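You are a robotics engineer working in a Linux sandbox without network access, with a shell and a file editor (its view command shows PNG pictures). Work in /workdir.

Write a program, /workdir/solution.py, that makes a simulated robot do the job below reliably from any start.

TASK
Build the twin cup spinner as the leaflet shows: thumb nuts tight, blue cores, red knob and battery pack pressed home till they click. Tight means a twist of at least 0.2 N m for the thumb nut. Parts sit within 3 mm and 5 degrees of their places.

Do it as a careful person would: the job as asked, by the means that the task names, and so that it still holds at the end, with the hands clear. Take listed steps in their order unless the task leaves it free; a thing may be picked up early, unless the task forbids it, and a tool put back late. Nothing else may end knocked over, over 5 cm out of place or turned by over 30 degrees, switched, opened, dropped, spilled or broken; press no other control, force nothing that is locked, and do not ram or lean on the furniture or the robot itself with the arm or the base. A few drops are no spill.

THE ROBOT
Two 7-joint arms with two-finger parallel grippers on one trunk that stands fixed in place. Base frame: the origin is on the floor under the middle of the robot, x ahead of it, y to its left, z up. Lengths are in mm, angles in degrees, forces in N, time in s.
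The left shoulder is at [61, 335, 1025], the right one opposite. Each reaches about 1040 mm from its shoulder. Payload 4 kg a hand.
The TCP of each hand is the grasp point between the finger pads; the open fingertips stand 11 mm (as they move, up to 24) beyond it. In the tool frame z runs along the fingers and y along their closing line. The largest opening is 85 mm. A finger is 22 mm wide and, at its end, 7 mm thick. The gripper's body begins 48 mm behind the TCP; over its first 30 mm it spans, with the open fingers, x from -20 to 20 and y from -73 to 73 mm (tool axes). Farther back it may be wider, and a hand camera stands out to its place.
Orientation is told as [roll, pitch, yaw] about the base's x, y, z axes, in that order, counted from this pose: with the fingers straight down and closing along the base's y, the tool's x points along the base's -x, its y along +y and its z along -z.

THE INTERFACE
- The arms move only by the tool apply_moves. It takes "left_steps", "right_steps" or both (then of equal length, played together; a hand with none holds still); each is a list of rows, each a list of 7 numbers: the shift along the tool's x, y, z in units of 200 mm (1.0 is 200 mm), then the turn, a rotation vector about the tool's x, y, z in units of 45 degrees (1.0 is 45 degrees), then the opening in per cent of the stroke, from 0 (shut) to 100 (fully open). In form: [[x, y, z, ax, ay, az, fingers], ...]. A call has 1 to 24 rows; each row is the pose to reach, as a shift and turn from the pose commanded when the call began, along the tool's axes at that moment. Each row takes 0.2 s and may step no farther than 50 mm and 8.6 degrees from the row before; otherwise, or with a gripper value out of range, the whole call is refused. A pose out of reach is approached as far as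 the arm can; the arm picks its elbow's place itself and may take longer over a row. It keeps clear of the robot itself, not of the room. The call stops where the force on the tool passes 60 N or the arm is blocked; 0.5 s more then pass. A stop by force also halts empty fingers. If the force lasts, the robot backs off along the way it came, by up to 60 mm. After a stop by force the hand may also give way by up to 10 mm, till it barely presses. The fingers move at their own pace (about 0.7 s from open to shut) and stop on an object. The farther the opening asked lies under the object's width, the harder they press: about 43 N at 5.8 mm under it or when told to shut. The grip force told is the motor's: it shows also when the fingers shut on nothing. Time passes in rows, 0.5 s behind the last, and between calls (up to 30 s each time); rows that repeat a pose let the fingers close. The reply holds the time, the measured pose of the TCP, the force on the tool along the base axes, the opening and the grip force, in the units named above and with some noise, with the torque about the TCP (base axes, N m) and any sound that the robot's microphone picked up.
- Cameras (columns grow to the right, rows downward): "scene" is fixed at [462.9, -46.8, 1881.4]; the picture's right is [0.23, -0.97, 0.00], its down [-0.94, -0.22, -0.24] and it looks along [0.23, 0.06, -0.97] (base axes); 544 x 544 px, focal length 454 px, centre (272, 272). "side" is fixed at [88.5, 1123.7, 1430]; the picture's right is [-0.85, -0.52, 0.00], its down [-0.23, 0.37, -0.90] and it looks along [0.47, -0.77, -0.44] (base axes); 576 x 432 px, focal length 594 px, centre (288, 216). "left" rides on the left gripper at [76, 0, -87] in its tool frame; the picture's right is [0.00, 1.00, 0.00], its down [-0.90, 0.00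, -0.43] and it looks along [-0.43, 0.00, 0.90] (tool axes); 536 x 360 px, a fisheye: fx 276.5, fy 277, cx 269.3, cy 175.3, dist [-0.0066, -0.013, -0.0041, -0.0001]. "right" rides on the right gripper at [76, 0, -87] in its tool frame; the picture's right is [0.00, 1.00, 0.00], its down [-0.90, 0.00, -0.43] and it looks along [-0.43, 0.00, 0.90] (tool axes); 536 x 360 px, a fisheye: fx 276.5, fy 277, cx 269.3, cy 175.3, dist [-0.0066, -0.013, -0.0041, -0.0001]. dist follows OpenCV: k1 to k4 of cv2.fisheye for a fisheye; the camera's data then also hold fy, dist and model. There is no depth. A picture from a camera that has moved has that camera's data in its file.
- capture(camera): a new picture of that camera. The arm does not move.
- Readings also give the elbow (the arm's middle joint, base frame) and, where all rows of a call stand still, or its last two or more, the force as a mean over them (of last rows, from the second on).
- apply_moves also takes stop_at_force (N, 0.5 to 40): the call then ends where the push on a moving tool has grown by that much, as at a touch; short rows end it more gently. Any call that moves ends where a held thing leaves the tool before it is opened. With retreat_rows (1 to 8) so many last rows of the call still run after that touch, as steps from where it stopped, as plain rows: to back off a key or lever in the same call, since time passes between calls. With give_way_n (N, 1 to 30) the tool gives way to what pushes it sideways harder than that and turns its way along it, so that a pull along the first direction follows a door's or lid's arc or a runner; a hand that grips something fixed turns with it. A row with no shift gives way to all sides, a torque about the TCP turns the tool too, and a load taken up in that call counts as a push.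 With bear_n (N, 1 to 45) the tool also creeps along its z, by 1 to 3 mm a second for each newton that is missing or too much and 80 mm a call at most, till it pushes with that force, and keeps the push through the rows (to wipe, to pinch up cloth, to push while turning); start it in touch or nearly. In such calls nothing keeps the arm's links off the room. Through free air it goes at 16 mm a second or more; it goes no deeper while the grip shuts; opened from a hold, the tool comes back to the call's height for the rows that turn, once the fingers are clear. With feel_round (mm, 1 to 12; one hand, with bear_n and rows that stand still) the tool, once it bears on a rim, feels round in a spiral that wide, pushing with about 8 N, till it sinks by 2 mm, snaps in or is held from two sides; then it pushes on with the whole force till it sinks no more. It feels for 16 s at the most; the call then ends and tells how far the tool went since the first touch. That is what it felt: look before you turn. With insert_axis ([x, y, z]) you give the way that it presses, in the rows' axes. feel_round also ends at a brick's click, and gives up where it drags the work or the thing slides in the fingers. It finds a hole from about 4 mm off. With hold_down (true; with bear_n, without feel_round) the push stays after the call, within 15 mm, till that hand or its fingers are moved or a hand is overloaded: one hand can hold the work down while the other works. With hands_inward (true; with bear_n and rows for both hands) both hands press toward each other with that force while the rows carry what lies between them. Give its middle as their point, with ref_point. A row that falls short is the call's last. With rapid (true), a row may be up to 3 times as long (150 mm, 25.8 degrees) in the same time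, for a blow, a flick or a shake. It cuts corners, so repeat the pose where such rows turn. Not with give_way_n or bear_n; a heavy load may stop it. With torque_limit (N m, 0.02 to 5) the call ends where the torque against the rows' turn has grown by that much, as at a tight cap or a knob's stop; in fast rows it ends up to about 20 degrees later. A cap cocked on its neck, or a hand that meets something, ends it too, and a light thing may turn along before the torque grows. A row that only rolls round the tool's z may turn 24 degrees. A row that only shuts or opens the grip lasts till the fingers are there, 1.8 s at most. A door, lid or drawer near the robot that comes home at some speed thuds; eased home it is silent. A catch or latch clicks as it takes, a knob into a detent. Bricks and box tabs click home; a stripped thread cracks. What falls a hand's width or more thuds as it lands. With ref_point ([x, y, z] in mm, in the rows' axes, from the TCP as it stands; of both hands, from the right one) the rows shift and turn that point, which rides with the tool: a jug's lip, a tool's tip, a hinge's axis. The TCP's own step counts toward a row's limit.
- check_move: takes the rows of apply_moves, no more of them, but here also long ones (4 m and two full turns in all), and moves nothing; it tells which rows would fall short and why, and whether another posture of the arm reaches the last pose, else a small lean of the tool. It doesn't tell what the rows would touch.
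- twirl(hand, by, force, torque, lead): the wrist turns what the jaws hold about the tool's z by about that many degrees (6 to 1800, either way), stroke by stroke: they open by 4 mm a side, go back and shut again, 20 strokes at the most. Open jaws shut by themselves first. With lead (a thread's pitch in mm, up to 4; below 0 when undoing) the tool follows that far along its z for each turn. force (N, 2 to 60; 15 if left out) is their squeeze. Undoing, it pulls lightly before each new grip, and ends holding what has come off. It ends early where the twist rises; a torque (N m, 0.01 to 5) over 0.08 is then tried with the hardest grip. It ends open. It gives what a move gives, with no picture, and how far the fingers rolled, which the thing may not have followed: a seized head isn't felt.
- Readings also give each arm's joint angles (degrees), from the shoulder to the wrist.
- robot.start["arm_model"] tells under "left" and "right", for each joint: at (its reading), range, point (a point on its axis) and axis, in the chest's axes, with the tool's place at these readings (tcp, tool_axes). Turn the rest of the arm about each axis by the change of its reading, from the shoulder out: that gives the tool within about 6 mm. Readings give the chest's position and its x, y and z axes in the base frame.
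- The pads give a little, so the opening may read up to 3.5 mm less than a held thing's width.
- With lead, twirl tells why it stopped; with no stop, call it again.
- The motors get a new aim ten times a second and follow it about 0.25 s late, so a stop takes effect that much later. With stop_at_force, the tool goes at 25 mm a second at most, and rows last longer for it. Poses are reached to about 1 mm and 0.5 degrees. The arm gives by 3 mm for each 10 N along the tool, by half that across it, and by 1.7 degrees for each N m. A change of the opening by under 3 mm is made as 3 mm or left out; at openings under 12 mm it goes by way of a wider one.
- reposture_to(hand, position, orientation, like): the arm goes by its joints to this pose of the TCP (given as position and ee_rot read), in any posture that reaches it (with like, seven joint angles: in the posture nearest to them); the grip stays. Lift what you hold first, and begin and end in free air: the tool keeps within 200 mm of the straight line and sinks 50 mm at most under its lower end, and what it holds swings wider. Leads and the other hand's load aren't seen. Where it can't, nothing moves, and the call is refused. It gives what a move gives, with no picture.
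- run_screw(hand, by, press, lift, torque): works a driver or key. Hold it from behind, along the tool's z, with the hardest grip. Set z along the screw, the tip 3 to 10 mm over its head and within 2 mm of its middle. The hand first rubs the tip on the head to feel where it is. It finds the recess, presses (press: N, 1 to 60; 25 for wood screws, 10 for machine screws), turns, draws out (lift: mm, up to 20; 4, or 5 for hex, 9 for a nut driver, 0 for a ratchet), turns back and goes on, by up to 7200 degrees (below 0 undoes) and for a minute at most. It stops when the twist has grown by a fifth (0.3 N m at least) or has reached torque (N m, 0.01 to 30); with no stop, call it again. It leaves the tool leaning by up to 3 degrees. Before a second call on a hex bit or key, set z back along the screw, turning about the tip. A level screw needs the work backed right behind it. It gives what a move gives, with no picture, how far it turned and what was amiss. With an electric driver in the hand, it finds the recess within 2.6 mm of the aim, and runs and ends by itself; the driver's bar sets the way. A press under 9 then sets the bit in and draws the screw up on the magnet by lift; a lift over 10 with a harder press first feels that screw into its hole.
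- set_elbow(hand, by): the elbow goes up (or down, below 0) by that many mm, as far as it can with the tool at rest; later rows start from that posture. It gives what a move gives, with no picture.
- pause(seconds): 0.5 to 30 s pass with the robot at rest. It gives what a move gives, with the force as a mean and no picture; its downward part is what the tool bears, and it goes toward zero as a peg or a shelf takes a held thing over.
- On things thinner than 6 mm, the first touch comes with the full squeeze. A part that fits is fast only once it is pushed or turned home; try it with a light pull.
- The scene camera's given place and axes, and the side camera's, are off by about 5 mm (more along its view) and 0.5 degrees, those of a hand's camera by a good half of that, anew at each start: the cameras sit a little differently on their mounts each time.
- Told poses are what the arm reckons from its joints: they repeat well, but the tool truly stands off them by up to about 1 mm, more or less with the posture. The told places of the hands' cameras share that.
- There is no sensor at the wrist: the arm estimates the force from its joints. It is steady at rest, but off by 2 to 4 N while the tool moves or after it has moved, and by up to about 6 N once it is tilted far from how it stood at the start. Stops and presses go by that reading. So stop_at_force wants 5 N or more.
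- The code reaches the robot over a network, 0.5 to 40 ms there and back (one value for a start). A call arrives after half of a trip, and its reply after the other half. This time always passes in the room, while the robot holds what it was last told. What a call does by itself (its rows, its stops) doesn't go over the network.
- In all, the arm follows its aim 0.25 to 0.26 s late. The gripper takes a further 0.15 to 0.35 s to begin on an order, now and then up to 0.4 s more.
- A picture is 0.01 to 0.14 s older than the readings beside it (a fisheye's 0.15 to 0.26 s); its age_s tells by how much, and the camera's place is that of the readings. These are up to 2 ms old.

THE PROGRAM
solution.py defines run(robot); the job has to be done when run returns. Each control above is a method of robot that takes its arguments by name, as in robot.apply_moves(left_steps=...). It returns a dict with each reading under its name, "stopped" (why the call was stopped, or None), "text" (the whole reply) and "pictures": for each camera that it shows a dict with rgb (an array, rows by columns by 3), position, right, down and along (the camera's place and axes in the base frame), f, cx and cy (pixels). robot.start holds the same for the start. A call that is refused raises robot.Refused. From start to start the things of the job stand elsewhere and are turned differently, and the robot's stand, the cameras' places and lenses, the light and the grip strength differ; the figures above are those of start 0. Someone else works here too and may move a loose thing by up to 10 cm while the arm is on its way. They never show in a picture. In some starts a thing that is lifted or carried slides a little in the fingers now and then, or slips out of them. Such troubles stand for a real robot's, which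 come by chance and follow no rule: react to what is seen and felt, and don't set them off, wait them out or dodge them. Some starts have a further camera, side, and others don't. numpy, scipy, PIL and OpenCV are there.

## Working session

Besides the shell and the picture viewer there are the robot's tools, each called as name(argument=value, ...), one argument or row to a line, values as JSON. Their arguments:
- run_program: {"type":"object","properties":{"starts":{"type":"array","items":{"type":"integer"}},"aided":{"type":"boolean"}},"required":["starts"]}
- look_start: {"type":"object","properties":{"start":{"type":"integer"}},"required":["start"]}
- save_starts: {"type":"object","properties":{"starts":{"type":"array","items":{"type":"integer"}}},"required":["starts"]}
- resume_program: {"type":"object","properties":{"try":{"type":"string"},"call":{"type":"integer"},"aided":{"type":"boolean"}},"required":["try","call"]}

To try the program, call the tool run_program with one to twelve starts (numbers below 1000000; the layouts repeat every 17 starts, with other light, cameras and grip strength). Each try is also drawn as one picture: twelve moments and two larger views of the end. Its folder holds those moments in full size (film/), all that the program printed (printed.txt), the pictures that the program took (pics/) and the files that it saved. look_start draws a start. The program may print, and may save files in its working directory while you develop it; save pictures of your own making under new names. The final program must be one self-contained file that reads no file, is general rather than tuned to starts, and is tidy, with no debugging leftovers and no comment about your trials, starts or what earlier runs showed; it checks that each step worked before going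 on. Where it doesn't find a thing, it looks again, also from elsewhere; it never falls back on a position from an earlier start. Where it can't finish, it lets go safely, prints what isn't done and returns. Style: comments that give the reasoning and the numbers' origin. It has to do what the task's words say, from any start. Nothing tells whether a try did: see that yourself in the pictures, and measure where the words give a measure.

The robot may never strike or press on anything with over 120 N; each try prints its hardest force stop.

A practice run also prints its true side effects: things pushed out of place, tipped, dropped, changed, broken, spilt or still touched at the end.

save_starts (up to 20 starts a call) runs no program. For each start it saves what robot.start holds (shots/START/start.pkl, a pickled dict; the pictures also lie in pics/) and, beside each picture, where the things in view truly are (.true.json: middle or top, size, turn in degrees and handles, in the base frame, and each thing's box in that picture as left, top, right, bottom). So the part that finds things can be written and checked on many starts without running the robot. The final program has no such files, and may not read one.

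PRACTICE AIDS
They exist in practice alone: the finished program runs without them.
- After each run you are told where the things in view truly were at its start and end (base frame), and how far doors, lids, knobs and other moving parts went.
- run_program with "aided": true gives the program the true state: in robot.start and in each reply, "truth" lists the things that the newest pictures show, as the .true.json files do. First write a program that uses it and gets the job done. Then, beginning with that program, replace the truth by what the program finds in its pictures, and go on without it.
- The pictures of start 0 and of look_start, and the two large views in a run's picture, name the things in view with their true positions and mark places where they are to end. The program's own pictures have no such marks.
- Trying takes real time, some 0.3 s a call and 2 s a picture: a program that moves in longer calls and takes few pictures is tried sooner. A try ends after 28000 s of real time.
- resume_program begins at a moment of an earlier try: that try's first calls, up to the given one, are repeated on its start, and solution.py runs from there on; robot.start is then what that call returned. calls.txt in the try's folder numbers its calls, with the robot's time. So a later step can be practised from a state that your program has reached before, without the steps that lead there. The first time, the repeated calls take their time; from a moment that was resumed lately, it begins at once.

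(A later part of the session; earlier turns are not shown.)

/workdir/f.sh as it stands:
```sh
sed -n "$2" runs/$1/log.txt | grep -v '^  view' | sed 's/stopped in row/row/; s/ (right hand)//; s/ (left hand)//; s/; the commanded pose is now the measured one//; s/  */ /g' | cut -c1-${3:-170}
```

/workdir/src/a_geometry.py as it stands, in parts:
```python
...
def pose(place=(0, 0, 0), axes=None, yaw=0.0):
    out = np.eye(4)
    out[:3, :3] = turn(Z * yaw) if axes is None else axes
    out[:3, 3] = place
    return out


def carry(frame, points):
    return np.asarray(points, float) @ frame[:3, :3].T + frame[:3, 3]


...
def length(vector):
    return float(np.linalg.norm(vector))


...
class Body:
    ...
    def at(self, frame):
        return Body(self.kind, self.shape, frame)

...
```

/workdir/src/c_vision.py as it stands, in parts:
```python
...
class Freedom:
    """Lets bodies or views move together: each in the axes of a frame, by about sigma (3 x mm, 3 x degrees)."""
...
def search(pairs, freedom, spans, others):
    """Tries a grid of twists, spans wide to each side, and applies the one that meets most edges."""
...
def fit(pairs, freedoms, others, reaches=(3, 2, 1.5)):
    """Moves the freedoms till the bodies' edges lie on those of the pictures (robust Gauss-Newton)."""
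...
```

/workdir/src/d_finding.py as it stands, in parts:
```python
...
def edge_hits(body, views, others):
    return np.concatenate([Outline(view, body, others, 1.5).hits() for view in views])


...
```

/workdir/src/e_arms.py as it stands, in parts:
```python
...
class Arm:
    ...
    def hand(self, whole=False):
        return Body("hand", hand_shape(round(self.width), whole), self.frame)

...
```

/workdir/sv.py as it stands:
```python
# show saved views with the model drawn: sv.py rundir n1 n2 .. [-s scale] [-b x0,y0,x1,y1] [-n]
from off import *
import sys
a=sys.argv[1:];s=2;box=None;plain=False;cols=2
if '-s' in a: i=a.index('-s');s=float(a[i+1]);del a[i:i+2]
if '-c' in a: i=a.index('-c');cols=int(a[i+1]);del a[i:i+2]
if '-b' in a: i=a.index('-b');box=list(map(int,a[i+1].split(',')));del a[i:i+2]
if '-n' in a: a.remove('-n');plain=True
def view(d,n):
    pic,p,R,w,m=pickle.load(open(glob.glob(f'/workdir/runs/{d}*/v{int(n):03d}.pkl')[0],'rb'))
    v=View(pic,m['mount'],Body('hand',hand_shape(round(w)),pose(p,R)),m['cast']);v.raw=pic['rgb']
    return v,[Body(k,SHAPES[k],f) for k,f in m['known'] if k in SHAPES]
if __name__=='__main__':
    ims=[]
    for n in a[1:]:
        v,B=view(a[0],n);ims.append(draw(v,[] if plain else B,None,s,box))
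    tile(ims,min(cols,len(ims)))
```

```bash
cd /workdir && sh f.sh 041_start32 '1062,1162p' 190; sed -n '1819,1875p' runs/041_start32/log.txt | grep -E '^measure (arbor|gear|core|pan)'
```

```text
load core moved (tool axes) [ 0.22 -0.01 -0.63] [-0. 0.2 0.01] 0.74/176 0.1s
sight core left 57.81 [-0. 2.07 -1.58] [ 0. -0.47 -0.49] host [-1.27 0.24 -0.07] [0. 0.13 0.4 ]
 #628 t1213 2 l 642.2 248.7 822.7 | -0.1 -0.3 91.5 F 0.5 1.6 -1.1 w 56.0 
work [600.86 74.02 756.9 ] y-89.2 t0.1 moved [0.44 0.1 0.2 ] [-0.03 0.01 -0.12] 0.81/304 0.4s
load core moved (tool axes) [-0.01 -0.01 0.02] [ 0. -0.04 -0. ] 0.74/168 0.1s
sight core left 49.65 [0. 0.04 0.38] [-0. -0.07 0.22] host [-1.64 0.12 -0.05] [0. 0.15 0.42]
 #630 t1214 2 l 642.2 242.4 822.1 | -0.1 -0.3 91.5 F 1.9 0.3 0.2 w 56.0 
 #631 t1219 23 l stop=8 644.2 198.7 821.9 | -0.1 -0.7 91.2 F 1.3 0.4 0.6 w 56.0 row 20: FORCE; 
work [600.99 74.91 757.07] y-89.2 t0.0 moved [-0.89 0.14 0.17] [ 0. -0.03 -0.01] 0.72/520 0.3s
load core moved (tool axes) [ 0. -0. -0.01] [ 0. 0.02 -0.03] 0.77/160 0.1s
measure core left -1.37 [-0. 0.22 -0.38] [-0. 0.34 0.16] 0.79/160
sight core left -1.37 [-0. 0.22 -0.38] [-0. 0.34 0.16] host [-1.64 0.28 -0.03] [0. 0.17 0.22]
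 #633 t1222 6 r 543.8 -206.4 1032.4 | -1.6 -1.9 135.5 F -0.8 1.2 0.4 w 33.6 
 #634 t1224 8 r 647.9 -15.4 891.4 | 0.2 -5.0 90.9 F -2.2 0.4 0.9 w 33.6 
 #635 t1225 4 r 648.1 -15.5 862.8 | 0.2 -5.1 90.9 F -2.5 0.5 0.3 w 33.6 
work [600.93 73.98 755.96] y-89.3 t0.0 moved [ 0.93 -0.07 -1.11] [ 0.06 -0.04 -0.15] 0.69/941 0.6s
measure gear left 0.38 [-0. 0.14 0.05] [-0. -0.02 0.08] 0.61/150
 #637 t1228 6 r stop=10 648.0 -15.4 826.4 | -0.1 -4.7 90.4 F -1.4 0.5 1.2 w 33.6 
 #638 t1230 8 l bear_n=22 hands_inward=True 644.3 196.9 822.7 | 0.2 -1.8 91.5 F -2.2 23.7 1.0 w 56.0 
 #638 t1230 8 r bear_n=22 hands_inward=True 649.4 -10.9 827.2 | 0.2 -3.1 90.2 F -7.2 -20.2 6.3 w 33.9 
 >> ['heard: snap']
 #639 t1232 8 l bear_n=3 hands_inward=True 643.4 197.3 821.9 | -0.1 -1.0 91.2 F 0.3 5.2 0.0 w 56.0 
 #639 t1232 8 r bear_n=3 hands_inward=True 648.0 -11.7 827.1 | -0.2 -4.6 90.5 F -0.5 -2.2 0.9 w 33.6 
 #640 t1233 3 r 648.6 -17.8 825.8 | -0.2 -4.7 90.5 F -1.1 1.3 1.0 w 44.5 
 #641 t1235 4 r 648.1 -21.0 861.0 | -0.2 -4.6 90.5 F -1.4 1.6 -0.6 w 44.5 
 #642 t1236 2 r 648.0 -21.1 890.0 | -0.2 -4.6 90.4 F -1.0 0.8 0.6 w 44.5 
work [600.77 75.06 756.88] y-89.2 t0.0 moved [-1.08 -0.15 0.92] [-0.01 0.04 0.1 ] 0.71/506 0.3s
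load core moved (tool axes) [-0.04 0.07 -0.33] [-0.03 0.4 0.14] 0.79/159 0.1s
measure core left -0.42 [-0. -0.04 -0.06] [ 0. 0.17 -0.1 ] 0.79/159
sight core left -0.42 [-0. -0.04 -0.06] [ 0. 0.17 -0.1 ] host [ 0.71 0.02 -0. ] [-0. 0.18 0.38]
 #644 t1237 2 l 643.0 197.3 821.9 | -0.1 -0.9 91.3 F 0.3 3.5 -0.8 w 56.0 
 #645 t1238 1 l 643.3 194.4 822.2 | -0.1 -0.6 91.2 F 0.9 0.8 0.4 w 64.3 
 #646 t1240 4 l 643.2 194.1 858.0 | -0.2 -0.6 91.2 F 0.6 -1.4 -1.7 w 64.3 
 #647 t1241 4 l 643.3 194.8 885.2 | -0.2 -0.6 91.2 F -0.2 -0.2 0.3 w 85.1 
work [600.52 74.94 756.79] y-89.1 t0.1 moved [ 0.12 -0.25 -0.09] [-0.02 -0.13 0.07] 0.79/927 0.4s
measure core left 0.10 [-0. -0.01 -0.25] [ 0. 0.02 -0.02] 0.89/186
=== STATE 14 call 648 t 1241 real 2701
--- seat 15 core
plan core left cost -1.0 w 55.9 open 70/64 at [-28. -0. -7.] | lean 0 roll -89 far 673 | lean 0 roll -89 far 520 0.1s
 #649 t1245 13 r 440.3 -402.2 1173.5 | -0.4 0.2 180.0 F -2.4 1.8 1.7 w 44.5 
 #650 t1247 8 l 716.8 461.8 877.4 | -0.1 0.1 91.2 F 1.1 -0.9 0.2 w 85.1 
review core [717.21 433.39 791.55] y-89.0 t0.0 moved [ 0.67 0.19 -0.06] [ 0. 0. -0.25] 0.79/203 0.2s
 #652 t1249 4 l 716.5 461.2 839.8 | -0.1 0.1 91.1 F 2.4 -0.6 0.8 w 70.4 
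review core [716.97 433.85 791.89] y-89.1 t0.0 moved [-0.47 -0.23 0.34] [-0. -0. -0.03] 0.77/202 0.1s
 #654 t1251 6 l stop=10 716.6 462.2 804.1 | 0.3 -0.1 90.8 F 1.6 0.0 1.0 w 70.4 
 #655 t1252 1 l 716.5 461.9 804.9 | 0.3 -0.1 90.8 F 1.3 0.2 0.4 w 56.0 
 #656 t1254 4 l 716.4 461.7 820.4 | 0.2 -0.1 90.8 F 0.5 0.5 -0.8 w 56.0 
 #657 t1255 4 l 716.4 462.1 907.1 | 0.3 -0.1 90.8 F -0.3 0.4 -0.3 w 56.0 
 #658 t1257 7 l 552.1 258.0 908.3 | -0.3 0.2 90.8 F 1.2 -0.5 0.3 w 56.0 
 #659 t1259 8 l 551.7 259.2 820.7 | -0.2 0.2 91.3 F 1.4 -1.2 -0.9 w 56.0 
work [599.99 74.95 756.75] y-89.2 t0.0 moved [-0.02 -0.53 -0.04] [-0. 0.08 -0.09] 0.67/366 0.4s
load core moved (tool axes) [ 0.23 -0.07 -0.01] [ 0.02 0.02 -0.09] 0.76/176 0.1s
sight core left 60.97 [ 0. 0.76 -0.63] [-0. -0.11 0.18] host [-0.76 -0.17 -0.04] [ 0. -0.23 0.39]
 #661 t1261 2 l 550.9 246.8 821.9 | -0.2 0.2 91.3 F 0.2 -0.6 -0.4 w 56.0 
work [599.73 74.6 756.82] y-89.4 t0.0 moved [ 0.35 -0.26 0.07] [-0.02 -0. -0.16] 0.71/392 0.4s
load core moved (tool axes) [0. 0. 0.01] [ 0. -0.02 -0.01] 0.75/168 0.1s
sight core left 49.25 [-0. -0.49 0.38] [-0. -0.12 0.35] host [-0.31 -0.15 -0.01] [ 0. -0.2 0.4]
 #663 t1262 2 l 552.1 241.8 820.8 | -0.2 0.1 90.8 F -0.3 0.6 0.7 w 56.0 
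 #664 t1267 24 l stop=8 552.3 197.1 822.1 | -0.2 -0.2 91.0 F 1.6 2.8 -1.3 w 56.0 row 21: FORCE; 
work [600.77 75.05 757.46] y-88.9 t0.1 moved [-0.44 1.04 0.64] [0.02 0.11 0.47] 0.74/626 0.4s
load core moved (tool axes) [ 0.02 -0.01 0. ] [ 0. 0.04 -0.02] 0.77/158 0.2s
measure core left -0.45 [ 0. -0.37 -0.45] [-0. 0.13 -0.39] 0.78/158
sight core left -0.45 [ 0. -0.37 -0.45] [-0. 0.13 -0.39] host [-0.34 -0.09 0.04] [ 0. -0.2 0.46]
 #666 t1270 6 r 499.6 -210.4 1031.7 | -1.9 -2.1 135.4 F -2.3 1.9 1.0 w 34.6 
 #667 t1272 8 r 558.3 -18.3 890.8 | -0.1 -4.6 90.9 F -1.8 1.1 -0.5 w 34.6 
 #668 t1274 3 r 558.6 -18.5 863.2 | 0.2 -5.1 91.4 F -2.8 0.9 0.7 w 34.6 
work [600.73 74. 756.13] y-89.2 t0.0 moved [ 1.06 -0.06 -1.33] [ 0.02 -0.12 -0.27] 0.72/962 0.7s
measure gear left 0.74 [-0. 0.09 0.06] [-0. 0.08 -0.06] 0.62/153
 #670 t1276 6 r stop=10 558.7 -17.4 827.6 | 0.2 -5.1 90.9 F -1.8 1.8 0.6 w 34.6 
 #671 t1279 8 l bear_n=22 hands_inward=True 553.5 195.9 822.5 | 0.0 -1.0 91.4 F -0.5 24.5 1.4 w 56.0 
 #671 t1279 8 r bear_n=22 hands_inward=True 559.4 -12.5 828.2 | 0.2 -3.8 90.6 F -4.9 -19.6 6.2 w 34.9 
 >> ['heard: snap']
 #672 t1281 8 l bear_n=3 hands_inward=True 552.6 195.9 822.1 | -0.1 -0.6 91.2 F 1.8 3.9 -1.3 w 55.7 
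 #672 t1281 8 r bear_n=3 hands_inward=True 558.7 -13.3 827.7 | -0.1 -5.1 90.8 F -1.1 -1.9 1.0 w 34.6 
 #673 t1282 3 r 558.1 -18.2 827.6 | -0.1 -5.1 90.8 F -1.4 1.5 1.2 w 44.5 
 #674 t1284 4 r 559.0 -20.9 861.3 | -0.1 -5.1 90.8 F -1.6 1.2 -0.4 w 44.5 
 #675 t1285 2 r 558.2 -21.0 890.8 | -0.1 -5.1 90.8 F -1.3 0.3 -0.2 w 44.5 
work [600.43 74.96 756.64] y-89.1 t0.0 moved [-0.96 -0.28 0.51] [0. 0.02 0.08] 0.74/635 0.3s
load core moved (tool axes) [-0.03 0.01 -0.1 ] [-0.01 0.17 0.04] 0.76/159 0.1s
measure core left -0.35 [0. 0.03 0.33] [ 0. 0.29 -0.08] 0.76/159
sight core left -0.35 [0. 0.03 0.33] [ 0. 0.29 -0.08] host [ 0.98 -0.02 0.06] [ 0. -0.15 0.55]
 #677 t1286 2 l 552.7 195.9 821.6 | -0.1 -0.4 91.1 F 0.8 3.2 -0.3 w 55.7 
 #678 t1288 1 l 552.6 196.0 821.5 | -0.1 -0.4 91.1 F 0.5 -2.0 0.8 w 64.3 
 #679 t1289 4 l 552.5 193.2 858.0 | 0.0 0.1 91.1 F 1.4 -1.0 -0.4 w 64.3 
 #680 t1291 4 l 552.3 192.4 884.2 | 0.0 0.1 91.1 F 2.1 -0.7 1.1 w 85.1 
work [600.64 75.23 756.68] y-89.2 t0.0 moved [-0.27 0.21 0.04] [ 0.01 -0.02 -0.09] 0.79/1120 0.6s
measure core left 0.08 [-0. -0.03 -0.22] [-0. 0.03 -0.07] 0.89/186
=== STATE 15 call 681 t 1291 real 3050
measure arbor left -0.06 [-1.81  0.53 -0.  ] [-0.   -0.16 -0.13] 0.71/64
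measure arbor left -0.02 [ 1.18 -0.11 -0.04] [ 0.   -0.16  0.26] 0.00/0
measure gear left -3.17 [ 0.   -0.48 -0.03] [-0.    0.08 -0.03] 0.51/16
measure gear left -0.11 [ 0.   -0.34  0.24] [-0.   0.1 -0.2] 0.00/0
```

```bash
cd /workdir && sed -n '1,151p' src/b_shapes.py; sh f.sh 041_start32 '1703,1818p' 190
```

```text
# ---------------------------------------------------------------- the parts
# Sizes are as measured in hand-camera pictures. Every part has the axes that the base has once the part is
# fitted: x runs from the pans to the motor, z up, and the base's origin is the middle of the plate's top.

TABLE_TOP, TRAY_THICKNESS, PLATE_THICKNESS = 740.0, 8.0, 16.3
BLOCK_X, STUD_Y, STUD_TOP = (-35.0, 45.0), 76.0, 84.3
ARBOR_X, ARBOR_Y, ARBOR_Z = -22.8, 45.0, 51.9
PAN_X, MOTOR_X, BATTERY_XY, GUARD_X = -103.9, 116.0, (126.0, -66.9), 75.4
BLOCK_TOP, BAR_TOP, MOTOR_TOP, SOCKET_TOP = 60.3, 68.2, 73.8, 11.0


def mirrored(half, x):
    """A profile in the plane at x, made of one half (y, z) and its mirror image."""
    return [(x, y, z) for y, z in half] + [(x, -y, z) for y, z in half[::-1]]


def make_shapes():
    s = {kind: Shape(step) for kind, step in dict(
        plate=6, base=4, pan=2, block=4, arbor=3, bar=4, nut=1.7, gear=2.2, core=2.5, battery=2, motor=2.2,
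        knob=1.7, guard=4, tray=8).items()}
    s["plate"].box([-158.9, -98.9, -PLATE_THICKNESS], [158.9, 98.9, 0], False)
    corners = np.array([[1, 1, 0], [-1, 1, 0], [-1, -1, 0], [1, -1, 0]]) * [158.9, 98.9, 0]
    for a, b in zip(corners, np.roll(corners, 1, axis=0)):
        s["plate"].line(a, b)
    s["base"].fence([MOTOR_X, 0, 0], (21.65, 21.65), 3.85, SOCKET_TOP)
    s["base"].fence([*BATTERY_XY, 0], (16.6, 24.6), 3.0, SOCKET_TOP)
    # A pan's thin rim shows two edges a millimetre apart, so it is fitted by the border of its magenta.
    s["pan"].tint = np.array([0, 1.5, -1])
    for half in ([49.6, 21, 0], [43.8, 26.8, 0], [47.5, 24.7, 0]):
        s["pan"].box(np.negative(half), half + 3 * Z, False)
    for z, x, radius in ((0, 43, 6.6), (17.9, 42.2, 7.7)):
        angles = np.radians([quarter + step for quarter in range(0, 360, 90) for step in (0, 30, 60, 90)])
        rim = np.repeat([[x, 20.2, z], [-x, 20.2, z], [-x, -20.2, z], [x, -20.2, z]], 4, 0)
        rim[:, :2] += radius * np.stack([np.cos(angles), np.sin(angles)], 1)
        for a, b in zip(rim, np.roll(rim, 1, axis=0)):
            s["pan"].line(a, b)
    s["block"].box([-6.9, -87.8, 0], [6.9, 87.8, 43.8], False)
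    s["block"].box([-6.9, -36.35, 0], [6.9, 36.35, BLOCK_TOP], False)
    s["block"].prism(mirrored([(87.8, 0), (87.8, BLOCK_TOP), (53.65, BLOCK_TOP), (53.65, 43.8), (36.35, 43.8),
                               (36.35, BLOCK_TOP)], -6.9), X * 13.8)
    s["bar"].box([-6.95, -87.85, 0], [6.95, 87.85, 7.7])
    s["guard"].box([-12.9, -95.8, 86.2], [12.9, 95.8, 89.4], False)
    s["guard"].box([-6.7, -19.6, 89.4], [6.7, 19.6, 105])
    s["guard"].prism(mirrored([(80, 86.2), (80, 0), (95.8, 0), (95.8, 89.4)], -12.9), X * 25.8)
    for side in (-1, 1):
        for x in BLOCK_X:
            s["base"].rod(2, [x, side * STUD_Y, 0], STUD_TOP - 1.7, 2.85, rims=(1,))
        s["base"].rod(2, [GUARD_X, side * 88, 0], 16, 2.85, rims=(1,))
        s["base"].fence([PAN_X, side * ARBOR_Y, 0], (50.45, 28.55), 3.5, 2.8)
        s["pan"].box([-44.5, side * 26, 3], [44.5, side * 27.9, 18], False)
        s["pan"].box([side * 48, -22.5, 3], [side * 49.9, 22.5, 18], False)
        for end in (-1, 1):
            s["pan"].rod(2, [end * 45.8, side * 23.8, 3], 15, 2.5, False)
        s["block"].box([-6.9, side * 53.65, 0], [6.9, side * 87.8, BLOCK_TOP], False)
        s["block"].ring(2, [0, side * STUD_Y, BLOCK_TOP], 3.5)
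        s["bar"].ring(2, [0, side * STUD_Y, 7.7], 3.4)
        s["guard"].box([-12.9, side * 80, 0], [12.9, side * 95.8, 89.4], False)
    s["arbor"].rod(0, [-110.2, 0, 0], 220.4, 7.9, rims=(1,))
    s["arbor"].rod(0, [-112.8, 0, 0], 3, 6.2, False)
    s["arbor"].ring(0, [-112.8, 0, 0], 6.2)
    for x, thickness in ((-1.4, 3.8), (57, 3.8), (83, 2)):
        s["arbor"].rod(0, [x - thickness / 2, 0, 0], thickness, 11.75)
    s["nut"].rod(2, [0, 0, 0], 4, 6.5, rims=(0,))
    s["nut"].rod(2, [0, 0, 4], 9.9, 12.8)
    s["gear"].rod(0, [0, 0, 0], 9.9, 31.4)
    s["gear"].rod(0, [9.9, 0, 0], 14.1, 12.95)
    for end in (0, 1):
        s["nut"].ring(2, [0, 0, 13.9 * end], 3.0)
        s["gear"].ring(0, [24 * end, 0, 0], 8.05)
    s["core"].rod(0, [-54.3, 0, 0], 52.2, 27.95)
    for x, radius in ((0, 26), (-59.9, 23.4)):
        s["core"].rod(0, [x, 0, 0], 6 if x else -3, radius, False)
        s["core"].ring(0, [x, 0, 0], radius)
    s["core"].ring(0, [0, 0, 0], 9.7)
    s["battery"].box([-15.9, -23.8, 0], [15.9, 23.8, 39.6], rounding=1.5)
    for x in (-15.9, 15.9):
        s["battery"].line([x, -20, 30.8], [x, 20, 30.8])
    s["motor"].box([-20.8, -20.8, 0], [20.8, 20.8, MOTOR_TOP], rounding=2.6)
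    s["motor"].rod(2, [0, 0, MOTOR_TOP], 11.4, 2.85, rims=(1,))
    s["motor"].rod(0, [-43.4, 0, ARBOR_Z], 22.6, 2.85, rims=())
    s["motor"].rod(0, [-53.2, 0, ARBOR_Z], 9.8, 16.4)
    s["knob"].rod(2, [0, 0, 0], 8, 12.7, rims=(0,))
    s["knob"].rod(2, [0, 0, 8], 7.3, 11.9, rims=(1,))
    s["knob"].ring(2, [0, 0, 0], 3.0)
    s["tray"].box([-165, -130, -TRAY_THICKNESS], [165, 130, 0])
    return s


def blocks(*corners):
    """A shape of plain boxes, each given by two opposite corners."""
    shape = Shape()
    for low, high in corners:
        shape.box(low, high, False)
    return shape


SHAPES = make_shapes()
# The trays' cradles, in the axes of the part that each holds.
CRADLES = {
    "core": blocks(([-18, -31, -43.4], [-10, 31, -16]), ([-50, -31, -43.4], [-42, 31, -16])),
    "gear": blocks(([-4, -34, -47.6], [14, 34, -16])),
    "arbor": blocks(([26, -13, -23.3], [34, 13, -1]), ([-89, -13, -23.3], [-81, 13, -1])),
    "bar": blocks(([-19, -54, -10], [19, -46, 0]), ([-19, 46, -10], [19, 54, 0])),
}
ROUND = {"arbor": 0, "gear": 0, "core": 0, "nut": 2, "knob": 2, "stud": 2}  # the axis that each is round about
TWOFOLD = ("pan", "block", "bar", "battery", "guard", "tray")  # the same after half a turn about z
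WIDEST = 85.1


def tip_reach(opening):
    """How far the fingertips stand beyond the TCP: they swing on 57.5 mm links, and stand at 11 mm when open."""
    return np.sqrt(57.5 ** 2 - (opening / 2 - 5.7) ** 2) - 33.0


@functools.lru_cache(maxsize=None)
def hand_shape(opening, whole=False):
    """The gripper in the tool's axes at an opening in whole mm; whole adds the cameras and the wrist."""
    s, tip, half, shut = Shape(), tip_reach(opening), opening / 2 + 0.15, 1 - opening / WIDEST
    knuckle = [62.1 - 6.6 * shut ** 2, -87.6 + 23.8 * shut]  # where the outer link meets its crank
    for side in (-1, 1):
        s.box([-11, side * half, tip - 38], [11, side * (half + 6.8), tip - (0 if whole else 3)], False)
        if not whole:
            s.box([-8.5, side * half, tip - 4], [8.5, side * (half + 6.8), tip], False)
        s.box([-8, side * (half + 6), tip - 38], [8, side * (half + 14), tip - 11], False)
        s.box([-19.5, side * (half + 1), tip - 62], [19.5, side * (half + 15), tip - 41], False)
        s.box([-14, side * half, tip - 62], [14, side * (half + 32), tip - 43], False)
        s.box([-19.5, side * min(half, 8), -80], [19.5, side * (half + 12), tip - 55], False)
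        for y, z in np.linspace([half + 25.7, tip - 51], knuckle, 4)[1:]:
            s.box([-14, side * 20, z - 8], [14, side * (y + 7), z + 10], False)
    s.box([-30, -38, -150], [30, 38, -62], False)
    if whole:
        s.box([30, -17, -128], [102, 17, -78], False)
        s.box([30, -48, -165], [82, 48, -130], False)
        s.box([-57, -24, -114], [-30, 24, -68], False)
        s.rod(2, [0, 0, -355], 270, 47, False)
    return s


def pad_edges(opening):
    """The edges of the finger pads that the hand's own camera sees."""
    s, tip, half = Shape(0.8), tip_reach(opening), opening / 2 + 0.15
    s.box([0, 0, -61], [1, 1, -60], False)
    for side in (-1, 1):
        s.line([-11, side * half, tip - 6], [-11, side * half, tip - 33])
        s.line([-6, side * half, tip], [6, side * half, tip])
        s.line([8.4, side * (half + 1.5), tip], [8.4, side * (half + 6), tip])
        s.line([11, side * (half + 6.5), tip - 4], [11, side * (half + 6.5), tip - 10])
        s.line([11, side * (half + 1.5), tip - 37.5], [11, side * (half + 6), tip - 37.5])
    return s
--- seat 17 motor
plan motor right cost 0.1 w 41.6 open 56/50 at [-0.7 0. 48.03] | lean 5 roll 78 far 586 | lean 5 roll -90 far 613 0.1s
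 #793 t1493 7 r 627.0 -273.8 877.9 | 0.0 -4.5 -102.0 F -1.4 2.2 0.5 w 85.1 
review motor [ 625.93 -278.08 748.13] y77.8 t0.0 moved [-0.79 0.31 0.23] [-0. 0. -0.35] 0.79/212 0.1s
 #795 t1494 3 r 627.4 -273.2 853.9 | -0.2 -5.0 -101.9 F -1.7 1.0 2.6 w 56.0 
review motor [ 625.81 -277.49 747.85] y77.9 t0.0 moved [ 0.55 0.23 -0.28] [ 0. -0. 0.15] 0.79/206 0.0s
 #797 t1496 6 r stop=10 626.3 -276.9 817.8 | 0.2 -5.3 -102.4 F -1.3 0.3 0.6 w 56.0 
 #798 t1498 1 r 626.0 -276.8 818.1 | 0.2 -5.3 -102.4 F -1.5 0.4 0.5 w 41.9 
 #799 t1499 4 r 625.8 -276.7 833.7 | 0.1 -5.3 -102.4 F -0.6 1.0 -2.6 w 41.9 
 #800 t1501 5 r 625.7 -277.0 937.7 | 0.1 -5.3 -102.4 F -0.4 1.5 -1.6 w 41.9 
 #801 t1506 21 r 603.6 -53.8 937.0 | -0.3 -4.1 98.2 F -0.8 0.0 -0.2 w 41.9 
 #802 t1507 3 r 601.7 -43.0 937.2 | -0.1 -5.2 90.4 F -1.0 0.0 -1.2 w 41.9 
 #803 t1509 7 r 602.2 -43.2 858.8 | -0.1 -4.8 90.3 F -1.7 1.2 -1.3 w 41.9 
work [601.3 73.75 756.56] y-89.5 t0.0 moved [-0.03 0.01 0.92] [0.06 0.2 0.12] 0.73/418 0.7s
load motor moved (tool axes) [ 0.04 -0.02 0.08] [ 0.08 0.02 -0.06] 0.70/135 0.2s
sight motor left 31.92 [ 0.51 -0.01 0. ] [ 0.16 -0.23 -0.18]
 #805 t1511 2 r 602.1 -43.0 852.2 | -0.1 -4.8 90.3 F -2.1 0.9 -0.9 w 41.9 
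work [601.02 73.71 756.34] y-89.4 t0.0 moved [ 0.03 -0.28 -0.22] [-0.01 -0. 0.02] 0.72/384 0.6s
load motor moved (tool axes) [ 0.08 -0.05 -0.03] [0.07 0.09 0.01] 0.69/135 0.1s
sight motor left 25.56 [ 0.36 0.16 -0. ] [ 0.23 -0.32 -0.22]
 #807 t1512 2 r 602.9 -43.1 846.6 | 0.3 -5.1 90.8 F -2.5 0.8 -0.7 w 41.9 
 #808 t1516 12 r stop=8 602.4 -42.5 826.3 | 0.2 -5.2 90.4 F -2.0 1.1 0.7 w 41.9 row 12: FORCE; 
work [600.84 73.66 756.15] y-89.4 t0.0 moved [ 0.05 -0.18 -0.19] [ 0.01 -0.02 0.05] 0.72/332 0.6s
load motor moved (tool axes) [-0.09 -0.25 -0.12] [ 0.19 0.07 -0.15] 0.69/117 0.2s
measure motor left -0.02 [-0.4 0.44 0. ] [0.17 0.01 0.26] 0.69/117
sight motor left -0.02 [-0.4 0.44 0. ] [0.17 0.01 0.26]
 #810 t1518 1 r 602.4 -42.5 826.4 | 0.2 -5.2 90.3 F -1.6 1.4 1.0 w 49.3 
 #811 t1519 4 r 602.2 -46.0 861.4 | 0.1 -5.2 90.3 F -1.9 1.5 -0.4 w 49.3 
 #812 t1520 4 r 602.4 -45.5 889.0 | 0.1 -5.2 90.3 F -0.8 1.4 0.0 w 85.1 
work [601.05 73.79 756.47] y-89.3 t0.0 moved [-0.13 0.21 0.32] [0. 0.03 0.1 ] 0.68/1314 0.8s
measure motor left 0.04 [-0.31 0.45 0. ] [ 0.31 -0.11 0.04] 0.70/167
=== STATE 17 call 813 t 1520 real 3549
--- seat 18 knob
plan knob right cost 1.5 w 24.6 open 39/33 at [ 0. -0. 5.] | lean 0 roll -42 far 497 | lean 0 roll -19 far 631 2.3s
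 #814 t1526 8 r 542.7 -230.6 877.9 | 0.0 0.0 137.7 F -0.6 1.2 0.7 w 85.1 
review knob [ 543.25 -231.41 748.05] y137.6 t0.0 moved [-0.88 1.23 -0.15] [ 0. -0. 0.] 0.71/68 0.1s
 #816 t1528 6 r 543.6 -231.1 812.2 | 0.1 0.0 137.7 F -1.4 0.9 1.4 w 38.4 
review knob [ 543.32 -230.68 748.08] y137.6 t0.0 moved [ 0.44 -0.58 0.03] [ 0. -0. 0.] 0.74/71 0.0s
 #818 t1530 6 r stop=10 543.2 -230.6 777.5 | 0.1 -0.1 137.7 F -0.3 0.6 1.8 w 38.4 
 #819 t1531 1 r 543.2 -230.6 777.2 | 0.2 -0.1 137.7 F -0.3 0.6 1.6 w 25.0 
 #820 t1533 4 r 543.8 -230.5 792.4 | 0.1 -0.1 137.7 F -0.8 0.8 -0.6 w 25.0 
 #821 t1534 5 r 543.3 -230.9 896.3 | 0.2 -0.1 137.7 F -1.4 0.7 -0.7 w 25.0 
 #822 t1536 6 r 602.0 -41.5 896.4 | -0.4 0.2 160.7 F -1.0 0.7 0.4 w 25.0 
 #823 t1537 2 r 603.0 -42.3 887.0 | 0.1 0.6 160.7 F -1.5 0.9 1.0 w 25.0 
work [600.6 73.65 756.2 ] y-89.4 t0.1 moved [ 0.13 -0.45 -0.27] [ 0.02 0.1 -0.1 ] 0.64/1501 0.5s
load knob moved (tool axes) [-0.05 0.09 -0.01] [-0.01 0.04 0. ] 0.73/54 0.1s
sight knob left 25.91 [-1.83 -0.12 0. ] [ 0.25 0.3 -0. ] host [-0.3 0.38 0.03] [ 0.31 -0.11 0.21]
 #825 t1539 2 r 601.2 -41.7 878.4 | 0.0 0.1 160.7 F -1.0 1.7 0.7 w 25.0 
work [600.88 73.54 755.78] y-89.3 t0.0 moved [ 0.11 0.28 -0.42] [-0.06 -0.08 0.11] 0.63/1455 0.5s
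load knob moved (tool axes) [ 0.08 -0.02 0.01] [ 0.01 0.02 -0. ] 0.71/54 0.1s
sight knob left 17.53 [0.9 0.13 0. ] [ 0.05 -0.15 -0. ] host [-0.34 0.46 0.07] [ 0.31 -0.11 0.44]
 #827 t1540 2 r 602.2 -42.4 873.3 | -0.1 0.1 160.7 F -2.1 1.8 1.0 w 25.0 
 #828 t1543 11 r stop=8 602.5 -41.5 862.3 | -0.4 0.8 160.7 F -3.5 -0.7 7.8 w 25.0 
work [600.9 73.94 756.21] y-89.3 t0.0 moved [-0.4 0.02 0.42] [ 0.04 -0.01 0.03] 0.63/1333 0.5s
load knob moved (tool axes) [0.09 0.01 0.06] [ 0.02 -0.02 -0. ] 0.69/54 0.1s
measure knob left 0.83 [-0.48 -0.28 -0. ] [-0.02 0.01 0. ] 0.67/54
sight knob left 0.83 [-0.48 -0.28 -0. ] [-0.02 0.01 0. ] host [-0.16 0.48 0.11] [ 0.31 -0.11 0.46]
 #830 t1546 8 r bear_n=22 602.6 -41.8 861.5 | -0.5 1.0 160.6 F -6.8 -3.7 21.9 w 25.0 
 >> ['heard: snap']
 #831 t1548 8 r bear_n=3 602.2 -41.8 861.6 | -0.3 0.8 160.6 F -0.8 -0.8 3.8 w 25.0 
 #832 t1549 1 r 601.4 -41.3 859.5 | -0.3 0.8 160.6 F -1.2 0.9 0.7 w 33.3 
 #833 t1550 4 r 601.4 -41.5 895.0 | -0.3 0.9 160.6 F -1.1 1.3 0.5 w 33.3 
 #834 t1552 3 r 601.4 -41.5 894.7 | -0.3 0.9 160.6 F -1.1 1.3 0.4 w 85.1 
work [600.73 74.16 756.08] y-89.2 t0.1 moved [-0.22 -0.17 -0.13] [-0.03 0.05 0.03] 0.66/1951 0.5s
measure knob left -0.00 [-0.14 -0.01 0. ] [ 0.03 -0.02 -0. ] 0.76/71
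=== STATE 18 call 835 t 1552 real 3611
--- seat 19 guard
plan guard right cost 0.8 w 13.4 open 27/21 at [ 0. 0.52 91.52] | lean 5 roll -0 far 686 | lean 5 roll 1 far 630 0.0s
 #836 t1556 10 r 753.0 -407.9 890.2 | -0.1 4.6 179.9 F -0.8 1.7 1.3 w 85.1 
review guard [ 757.24 -407.94 740.31] y-89.9 t0.0 moved [-0.14 -0.14 -0.09] [0. 0. 0.18] 0.79/191 0.4s
 #838 t1557 2 r 753.0 -407.7 891.7 | 0.1 5.0 -179.6 F -1.0 1.8 0.8 w 27.5 
review guard [ 757.54 -407.84 740.33] y-89.8 t0.0 moved [-0.09 0.3 0.01] [0. 0. 0.05] 0.80/191 0.1s
 #840 t1559 6 r stop=10 755.6 -408.2 855.5 | 0.1 4.9 180.0 F -1.8 2.4 1.2 w 27.5 
 #841 t1560 1 r 755.6 -408.1 855.6 | 0.1 5.0 180.0 F -1.8 2.3 1.4 w 14.1 
 #842 t1562 4 r 755.7 -407.9 870.8 | 0.1 4.9 180.0 F -1.1 0.7 0.2 w 14.1 
 #843 t1563 5 r 754.9 -408.3 981.7 | 0.1 4.9 179.9 F -0.7 1.0 -0.1 w 14.1 
 #844 t1565 8 r 630.6 -83.6 982.4 | 0.2 5.1 -179.2 F -1.4 1.7 -0.2 w 14.1 
 #845 t1567 4 r 600.2 -0.8 984.0 | -0.6 4.9 -179.4 F -0.2 1.0 0.0 w 14.1 
 #846 t1569 7 r 599.7 -1.8 902.9 | -0.2 5.2 -179.4 F -1.6 1.4 0.7 w 14.1 
work [600.44 74.52 756.34] y-89.2 t0.1 moved [-0.37 -0.28 0.26] [-0.06 0.04 -0.02] 0.70/1378 0.7s
load guard moved (tool axes) [-0.63 -0.08 -0.17] [-0.01 -0.07 0.07] 0.69/76 0.1s
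sight guard left 31.59 [ 0.36 -0.07 0. ] [ 0.19 0.07 -0.2 ]
 #848 t1570 2 r 600.5 -1.0 895.1 | 0.2 4.9 -178.9 F -1.6 0.9 -0.1 w 14.1 
work [600.27 74.35 755.22] y-89.3 t0.1 moved [ 0.17 -0.17 -1.12] [ 0.03 -0.02 -0.02] 0.71/1353 0.5s
load guard moved (tool axes) [0.04 0.02 0.03] [-0.01 -0.04 -0. ] 0.72/75 0.1s
sight guard left 24.85 [ 0.24 0.4 -0. ] [-0.17 -0.32 0.28]
 #850 t1572 2 r 600.3 -1.7 889.7 | -0.2 5.3 -179.4 F -0.7 0.4 -0.5 w 14.1 
 #851 t1575 12 r stop=8 599.7 -1.2 871.5 | -0.1 4.9 -179.2 F -1.2 0.8 2.1 w 14.1 row 12: FORCE; 
work [600.54 74.2 755.79] y-89.3 t0.1 moved [0.15 0.27 0.57] [ 0. -0.02 -0.02] 0.70/1235 0.7s
load guard moved (tool axes) [-0.02 0.02 0.04] [-0.01 -0.05 0.08] 0.72/75 0.1s
measure guard left 0.60 [-0.09 -0.48 0. ] [-0.13 -0.11 -0.06] 0.72/75
sight guard left 0.60 [-0.09 -0.48 0. ] [-0.13 -0.11 -0.06]
 #853 t1577 1 r 599.8 -1.2 871.7 | -0.2 4.9 -179.2 F -0.7 1.2 1.4 w 20.8 
 #854 t1579 4 r 596.5 -1.5 907.0 | -0.2 5.0 -179.2 F -1.2 1.3 0.5 w 20.8 
 #855 t1580 3 r 596.9 -1.4 906.0 | -0.2 5.0 -179.2 F -1.2 1.6 1.2 w 84.8 
work [600.84 74.38 755.79] y-89.3 t0.1 moved [-0.17 0.31 0. ] [ 0.04 0.01 -0.01] 0.72/1780 0.7s
measure guard left 0.05 [ 0.01 -0.51 -0. ] [-0.19 -0.06 -0. ] 0.74/191
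=== STATE 19 call 856 t 1580 real 3665
```

```bash
cd /workdir && sed -n '1248,1296p' runs/041_start32/log.txt | grep -E '^measure (arbor|gear|core|pan)'; echo; for r in 041_start30 041_start31 036_start27 036_start28 036_start29; do echo $r; grep -E '^measure arbor|^--- seat (14|15|16|17|19)|^--- stock' runs/$r/log.txt | awk '/seat 14/{s=1} s' | cut -c1-60; done; ls runs/041_start32 | head -30
```

```text
measure pan left 0.06 [0.49 0.15 0.  ] [-0.01 -0.15 -0.2 ] 0.66/28
measure pan left -0.01 [0.61 0.5  0.  ] [0.   0.   0.12] 0.52/21
measure arbor left -0.13 [-2.74  0.52 -0.  ] [-0.   -0.2  -0.41] 0.76/89
measure arbor left -0.05 [ 1.83 -0.34 -0.12] [ 0.   -0.01  0.45] 0.78/95
measure gear left -4.02 [-0.   -0.62 -0.55] [ 0.   -0.09 -0.06] 0.80/121
measure gear left -0.32 [ 0.   -0.18 -0.36] [-0.    0.02 -0.31] 0.78/200
measure core left 3.31 [-0.    1.29 -0.47] [ 0.    0.12 -0.52] 0.87/188
measure core left 0.23 [-0.   -0.18 -0.28] [ 0.   -0.19 -0.07] 0.81/183

041_start30
--- seat 14 core
--- seat 15 core
--- seat 16 battery
--- stock
measure arbor left -0.20 [1.36 0.31 0.11] [-0.    0.19  0.15
measure arbor left 0.01 [0.48 0.02 0.  ] [ 0.   0.  -0.1] 0.
--- seat 16 battery
--- seat 17 motor
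--- seat 19 guard
--- stock
measure arbor left -0.10 [1.39 0.44 0.16] [ 0.   -0.1   0.13
measure arbor left -0.03 [1.06 0.   0.  ] [-0.    0.28 -0.25
041_start31
--- seat 14 core
--- seat 15 core
--- seat 16 battery
--- stock
measure arbor left -0.17 [1.72 0.36 0.13] [0.   0.16 0.05] 0
measure arbor left -0.05 [1.5  0.1  0.02] [-0.    0.16  0.31
--- seat 16 battery
--- seat 17 motor
--- seat 19 guard
--- stock
measure arbor left -0.15 [1.54 0.19 0.07] [-0.    0.01  0.02
measure arbor left -0.01 [ 1.71 -0.04 -0.01] [0.   0.07 0.37
--- stock
measure arbor left -0.11 [-1.98  0.31  0.11] [0.   0.09 0.1 
measure arbor left -0.01 [1.31 0.09 0.02] [-0.    0.02  0.32
--- stock
measure arbor left -0.12 [1.23 0.34 0.12] [ 0.    0.07 -0.02
measure arbor left -0.05 [ 1.7  -0.06 -0.01] [-0.    0.12  0
--- stock
measure arbor left -0.14 [1.96 0.33 0.12] [-0.    0.21  0.18
measure arbor left -0.02 [1.26 0.12 0.02] [-0.    0.11  0.27
036_start27
--- seat 14 core
--- seat 15 core
--- seat 16 battery
--- seat 17 motor
--- seat 19 guard
--- stock
measure arbor left -0.04 [ 0.88 -0.07 -0.02] [0.   0.02 0.37
measure arbor left 0.04 [1.7  0.49 0.08] [-0.    0.12 -0.36]
036_start28
--- seat 14 core
--- seat 15 core
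--- seat 16 battery
--- seat 17 motor
--- stock
measure arbor left 0.01 [1.97 0.03 0.01] [ 0.   -0.07  0.09]
measure arbor left -0.02 [1.4  0.5  0.09] [-0.    0.35 -0.23
--- seat 17 motor
--- seat 19 guard
--- stock
measure arbor left 0.01 [1.11 0.02 0.01] [0.   0.   0.12] 0.
measure arbor left 0.01 [1.27 0.5  0.09] [-0.    0.26 -0.17]
036_start29
--- seat 14 core
--- seat 15 core
--- seat 16 battery
--- stock
measure arbor left -0.02 [0.35 0.25 0.09] [-0.    0.01 -0.23
measure arbor left -0.01 [1.14 0.66 0.11] [ 0.   -0.02 -0.04
--- seat 16 battery
--- seat 17 motor
--- seat 19 guard
--- stock
measure arbor left 0.05 [0.83 0.35 0.13] [ 0.    0.06 -0.29]
measure arbor left -0.05 [1.03 0.64 0.11] [ 0.   -0.04 -0.01
calls.txt
film
film.png
log.txt
pics
printed.txt
solution.py
state_0.pkl
state_1.pkl
state_10.pkl
state_11.pkl
state_12.pkl
state_13.pkl
state_14.pkl
state_15.pkl
state_16.pkl
state_17.pkl
state_18.pkl
state_19.pkl
state_2.pkl
state_3.pkl
state_4.pkl
state_5.pkl
state_6.pkl
state_7.pkl
state_8.pkl
state_9.pkl
state_base.pkl
state_stock153.pkl
state_stock30.pkl
```

```bash
cd /workdir && ls dev; sed -n '1,200p' dev/log.py 2>/dev/null | head -120; cat build.py; cat sv2.py
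```

```text
base.py
drop.py
elbow.py
harness.py
job.py
job_drop.py
nut.py
nut2.py
survey.py
tr.py
# python3 build.py            -> final solution.py
# python3 build.py dev/x.py   -> sources + dev harness + that script (defines run)
import glob,sys
src=''.join(open(f).read() for f in sorted(glob.glob('/workdir/src/[a-z]_*.py')))
if len(sys.argv)>1:
    src+='\n\n'+open('/workdir/dev/harness.py').read()+'\nARGS=%r\n'%sys.argv[2:]+open(sys.argv[1]).read()
compile(src,'solution.py','exec');open('/workdir/solution.py','w').write(src);print(len(src.splitlines()),'lines')
# sv2.py run:view:kind[:index] ...  -> crops round that kind's believed place (plain | model)
from sv import *
ims=[]
for a in sys.argv[1:]:
    r,n,kind,*ix=a.split(':');v,B=view(r,n)
    P=sorted([p for p in B if p.kind==kind],key=lambda p:length(p.centre-v.hand.place));p=P[int(ix[0]) if ix else 0]
    c=v.project(p.centre);r=min(p.radius*277/length(p.centre-v.place)+22,170);s=200/r;c=np.clip(c,r,v.size-r)
    print(a,'sup %.2f n %d colour %.2f'%(support(p,[v],B),len(edge_hits(p,[v],B)),colour_share(v,p,B)))
    for M in ([],[p]): ims.append(draw(v,M,B,s,(c[0]-r,c[1]-r,c[0]+r,c[1]+r)))
tile(ims,4)
```

```bash
cd /workdir && cat sv.py; cat dev/harness.py; sed -n '1090,1103p;1150,1162p' runs/041_start32/log.txt | grep view
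```

```text
# show saved views with the model drawn: sv.py rundir n1 n2 .. [-s scale] [-b x0,y0,x1,y1] [-n]
from off import *
import sys
a=sys.argv[1:];s=2;box=None;plain=False;cols=2
if '-s' in a: i=a.index('-s');s=float(a[i+1]);del a[i:i+2]
if '-c' in a: i=a.index('-c');cols=int(a[i+1]);del a[i:i+2]
if '-b' in a: i=a.index('-b');box=list(map(int,a[i+1].split(',')));del a[i:i+2]
if '-n' in a: a.remove('-n');plain=True
def view(d,n):
    pic,p,R,w,m=pickle.load(open(glob.glob(f'/workdir/runs/{d}*/v{int(n):03d}.pkl')[0],'rb'))
    v=View(pic,m['mount'],Body('hand',hand_shape(round(w)),pose(p,R)),m['cast']);v.raw=pic['rgb']
    return v,[Body(k,SHAPES[k],f) for k,f in m['known'] if k in SHAPES]
if __name__=='__main__':
    ims=[]
    for n in a[1:]:
        v,B=view(a[0],n);ims.append(draw(v,[] if plain else B,None,s,box))
    tile(ims,min(cols,len(ims)))
import pickle,time,os,traceback,sys
np.set_printoptions(precision=2,suppress=True,linewidth=220)
LOG=[None]
def log(*a):
    if LOG[0] is None: LOG[0]=open('log.txt','w')
    print(*a,file=LOG[0],flush=True)
class Spy:
    def __init__(s,r): s.r=r;s.start=r.start;s.Refused=r.Refused;s.n=0;s.t=0;s.t0=time.time()
    def __getattr__(s,name):
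        def call(**k):
            try: o=getattr(s.r,name)(**k)
            except s.Refused as e: log('REFUSED',name,e);raise
            s.n+=1;s.t=o.get('time',s.t)
            if name=='capture': return o
            hs=[h for h in ('left','right') if h+'_steps' in k or k.get('hand')==h]
            opt=' '.join(f'{a}={b}' for a,b in k.items() if not a.endswith('_steps') and not isinstance(b,list) and a!='hand').replace('stop_at_force','stop')
            for h in hs:
                if h+'_position' in o: log(f'  #{s.n} t{s.t:.0f} {name if name!="apply_moves" else len(k[h+"_steps"])} {h[0]}',opt or '',*o[h+'_position'],'|',*o[h+'_ee_rot'],'F',*o[h+'_wrist_force'],'w',o[h+'_gripper_width'],*(['G',o[h+'_grasp_force'],'Tz',o[h+'_wrist_torque'][2],'j7',o[h+'_joint angles'][6]] if 'torque_limit' in k else []),*(['J',*o[h+'_joint angles']] if name=='twirl' or 'hand out of' in o['text'] else []),(o['stopped'] or '').replace("the commanded pose now lies on the row's line, as far along as the tool got",'').replace('the force on the tool changed by as much as was asked','FORCE'))
            extra=[l for l in o['text'].split('\n') if l and l.split(':')[0] not in o or l.startswith('sound')]
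            extra+=[f'{a}: {b}' for a,b in o.items() if a not in s.start and a not in ('pictures',)]
            extra=[e for e in extra if 'so far' not in e and 'joints allow' not in e and 'mean force' not in e and e!=o.get('stopped')]
            if extra: log('     >>',extra)
            return o
        return call
NV=[0]
_look=Arm.look
def look(s):
    pic=s.robot.capture(camera=s.name)['pictures'][s.name];NV[0]+=1
    v=View(pic,s.mount,s.hand(),s.cast);v.n=NV[0]
    J=globals().get('JOB')
    pickle.dump((pic,s.frame[:3,3],s.frame[:3,:3],s.width,dict(arm=s.name,mount=s.mount,cast=s.cast,known=[(b.kind,b.frame) for b in J.known] if J else [])),open('v%03d.pkl'%NV[0],'wb'))
    log('  view',NV[0],s.name)
    return v
Arm.look=look
_look2=Arm.look
def look2(s):
    v=_look2(s);v.path=os.path.abspath('v%03d.pkl'%NV[0]);return v
Arm.look=look2
def pf(f): return '%s y%.1f t%.1f'%(f[:3,3],bearing(f[:3,0]),angle_between(f[:3,2],Z))
def save_state(b,tag):
    def body(x): return (x.kind,x.frame,[k for k,c in CRADLES.items() if c is x.shape] or (x.low,x.high),[(v.path,v.frame,v.cast) for v in x.views])
    st=dict(n=b.robot.n,clutter=b.clutter,seats=[b.work.index(s.part) if s.part in b.work else None for s in globals().get('SEATS',[])],scenery=[body(x) for x in b.scenery],work=[body(x) for x in b.work],loose=[body(x) for x in b.loose],arms=[(a.mount,a.cast,a.opening) for a in b.arms])
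    pickle.dump(st,open(f'state_{tag}.pkl','wb'));log(f'=== STATE {tag} call {b.robot.n} t {b.robot.t:.0f} real {time.time()-b.robot.t0:.0f}')
def load_state(b,path):
    st=pickle.load(open(path,'rb'));cache={}
    def view(p,f,c):
        if p not in cache:
            pic,pp,R,w,_=pickle.load(open(p,'rb'));v=View(pic,np.eye(4),Body('hand',hand_shape(round(w)),pose(pp,R)),c);v.frame=f;v.path=p;cache[p]=v
        return cache[p]
    def body(k,f,sh,vs):
        x=Body(k,SHAPES[k] if k in SHAPES else CRADLES[sh[0]] if k=='cradle' else blocks(sh),f);x.views=[view(*v) for v in vs];return x
    b.scenery,b.work,b.loose=([body(*x) for x in st[k]] for k in ('scenery','work','loose'));b.calibrated=True
    for a,(m,c,o) in zip(b.arms,st['arms']): a.mount,a.cast,a.opening=m,c,o
    b.robot.n=st['n'];b.clutter=st.get('clutter',b.clutter)
    for s,i in zip(globals().get('SEATS',[]),st.get('seats',[])): s.part=None if i is None else b.work[i];s.done=i is not None
def wrap(cls,name,before=None,after=None):
    f=getattr(cls,name) if cls else globals()[name]
    def g(*a,**k):
        pre=before(*a,**k) if before else None;t=time.process_time()
        try: r=f(*a,**k)
        except Trouble as e: log('TROUBLE in',name,e);raise
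        if after: after(pre,r,time.process_time()-t,*a,**k)
        return r
    if cls: setattr(cls,name,g)
    else: globals()[name]=g
def dif(a,b): d=inverse(a)@b;return '%s %s'%(d[:3,3],turn_vector(d))
def sup(bs,v,b):
    h=np.concatenate([edge_hits(x,[v],b.known) for x in bs]);return '%.2f/%d'%(h.sum()/(len(h)+8),len(h))
wrap(Bench,'review',lambda b,p,v:p.frame,lambda pre,r,t,b,p,v:log('review',p.kind,pf(p.frame),'moved',dif(pre,p.frame),sup([p],v[-1],b),'%.1fs'%t))
wrap(Bench,'sight_work',lambda b,v,*a:b.base,lambda pre,r,t,b,v,*a:log('work',pf(b.base),'moved',dif(pre,b.base),sup(b.work,v,b),'%.1fs'%t))
wrap(Bench,'sight_load',lambda b,a,v:a.load_pose,lambda pre,r,t,b,a,v:log('load',a.load.kind,'moved (tool axes)',a.load_pose[:3,3]-pre[:3,3],turn_vector(a.load_pose@inverse(pre)),sup([a.load],v,b),'%.1fs'%t))
wrap(Bench,'find_loose',None,lambda pre,r,t,b,*a,**k:log('survey %.0fs base'%t,pf(b.base),*['\n   %s %s'%(p.kind,pf(p.frame)) for p in b.loose]))
def show_plan(pre,p,t,part,*a,**k):
    if p is None: log('plan',part.kind,'NONE %.1fs'%t);return
    f=lambda g:'lean %.0f roll %.0f far %.0f'%(length(lean_and_roll(g)[0]),lean_and_roll(g)[1],p.arm.posture(g)[0])
    log('plan',part.kind,p.arm.name,'cost %.1f w %.1f open %.0f/%.0f'%(p.cost,p.width,p.take_opening,p.release_opening),'at',carry(p.grip,Z*tip_reach(p.width)),'|',f(part.frame@p.grip),'|',f(p.goal@p.grip),'%.1fs'%t)
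wrap(None,'plan_carry',None,show_plan)
wrap(None,'base_path',None,lambda pre,r,t,b,g:log('base path',len(r),'lift',max(f[2,3] for f in r)-756.3,'to',pf(r[-1]),'%.1fs'%t))
wrap(None,'plan_base_grips',None,lambda pre,r,t,b,path:log('base grips',r and [(a.name,g[:3,3],[(round(length(lean_and_roll(e@g)[0])),round(lean_and_roll(e@g)[1]),round(float(a.posture(e@g)[0]))) for e in (path[0],path[-1])]) for a,(g,w) in r.items()],'%.1fs'%t))
ALL=[k for k,l in LOOKS.items() for _ in range(l.count)]

wrap(None,'measure',None,lambda pre,r,t,b,s,p,v:log('measure',s.kind,'left %.2f'%r,dif(s.in_line(b,p,r),p.frame),sup([p],v[-1],b)))
wrap(None,'sight',None,lambda pre,r,t,b,a,s:log('sight',s.kind,'left %.2f'%r,dif(s.in_line(b,a.load,r),a.load.frame),*(['host',dif(s.host.in_line(b,s.host.part),s.host.part.frame)] if s.host else [])))

def _harder(pre,r,t,b,s,hands,**how):
    if 'harder' in ARGS:
        play({h:[h.frame]*8 for h in hands},bear_n=42,**how);play({h:[h.frame]*8 for h in hands},bear_n=3,**how)
wrap(None,'press_home',None,_harder)
  view 155 left
  view 156 left
  view 163 left
  view 164 left
```

```bash
cd /workdir && export OMP_NUM_THREADS=1 && cat > /tmp/a.py <<'E'
from sv import *
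for n in range(152,182):
    try: v,B=view('041_start32',n)
    except Exception as e: print(n,e);continue
    base=[b for b in B if b.kind=='plate'][0].frame
    out=[]
    for a in sorted([b for b in B if b.kind=='core'],key=lambda b:-carry(inverse(base),b.place)[1]):
        p=a.at(a.frame);oth=[b for b in B if b is not a]
        if length(a.place-base[:3,3])>150: continue
        fr=Freedom([3,1,0.3,0.1,0.1,0.1],[p],[pose(p.place,base[:3,:3])])
        if len(edge_hits(p,[v],oth))<30: out.append('-');continue
        search([(v,p)],fr,[6,0,0,0,0,0],oth);fit([(v,p)],[fr],oth)
        out.append('%s believed %s'%(np.round(carry(inverse(base),p.place),1),np.round(carry(inverse(base),a.place),1)[0]))
    print(n,np.round(v.hand.place),out)
E
PYTHONPATH=. python3 /tmp/a.py
```

```text
Traceback (most recent call last):
  File "/tmp/a.py", line 1, in <module>
    from sv import *
  File "/workdir/sv.py", line 2, in <module>
    from off import *
  File "/workdir/off.py", line 3, in <module>
    for f in sorted(glob.glob('/workdir/src/[a-y]_*.py')): exec(compile(open(f).read(),f,'exec'))
                                                           ~~~~^^^^^^^^^^^^^^^^^^^^^^^^^^^^^^^^^^
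  File "/workdir/src/a_geometry.py", line 13, in <module>
    import cv2
ModuleNotFoundError: No module named 'cv2'
```

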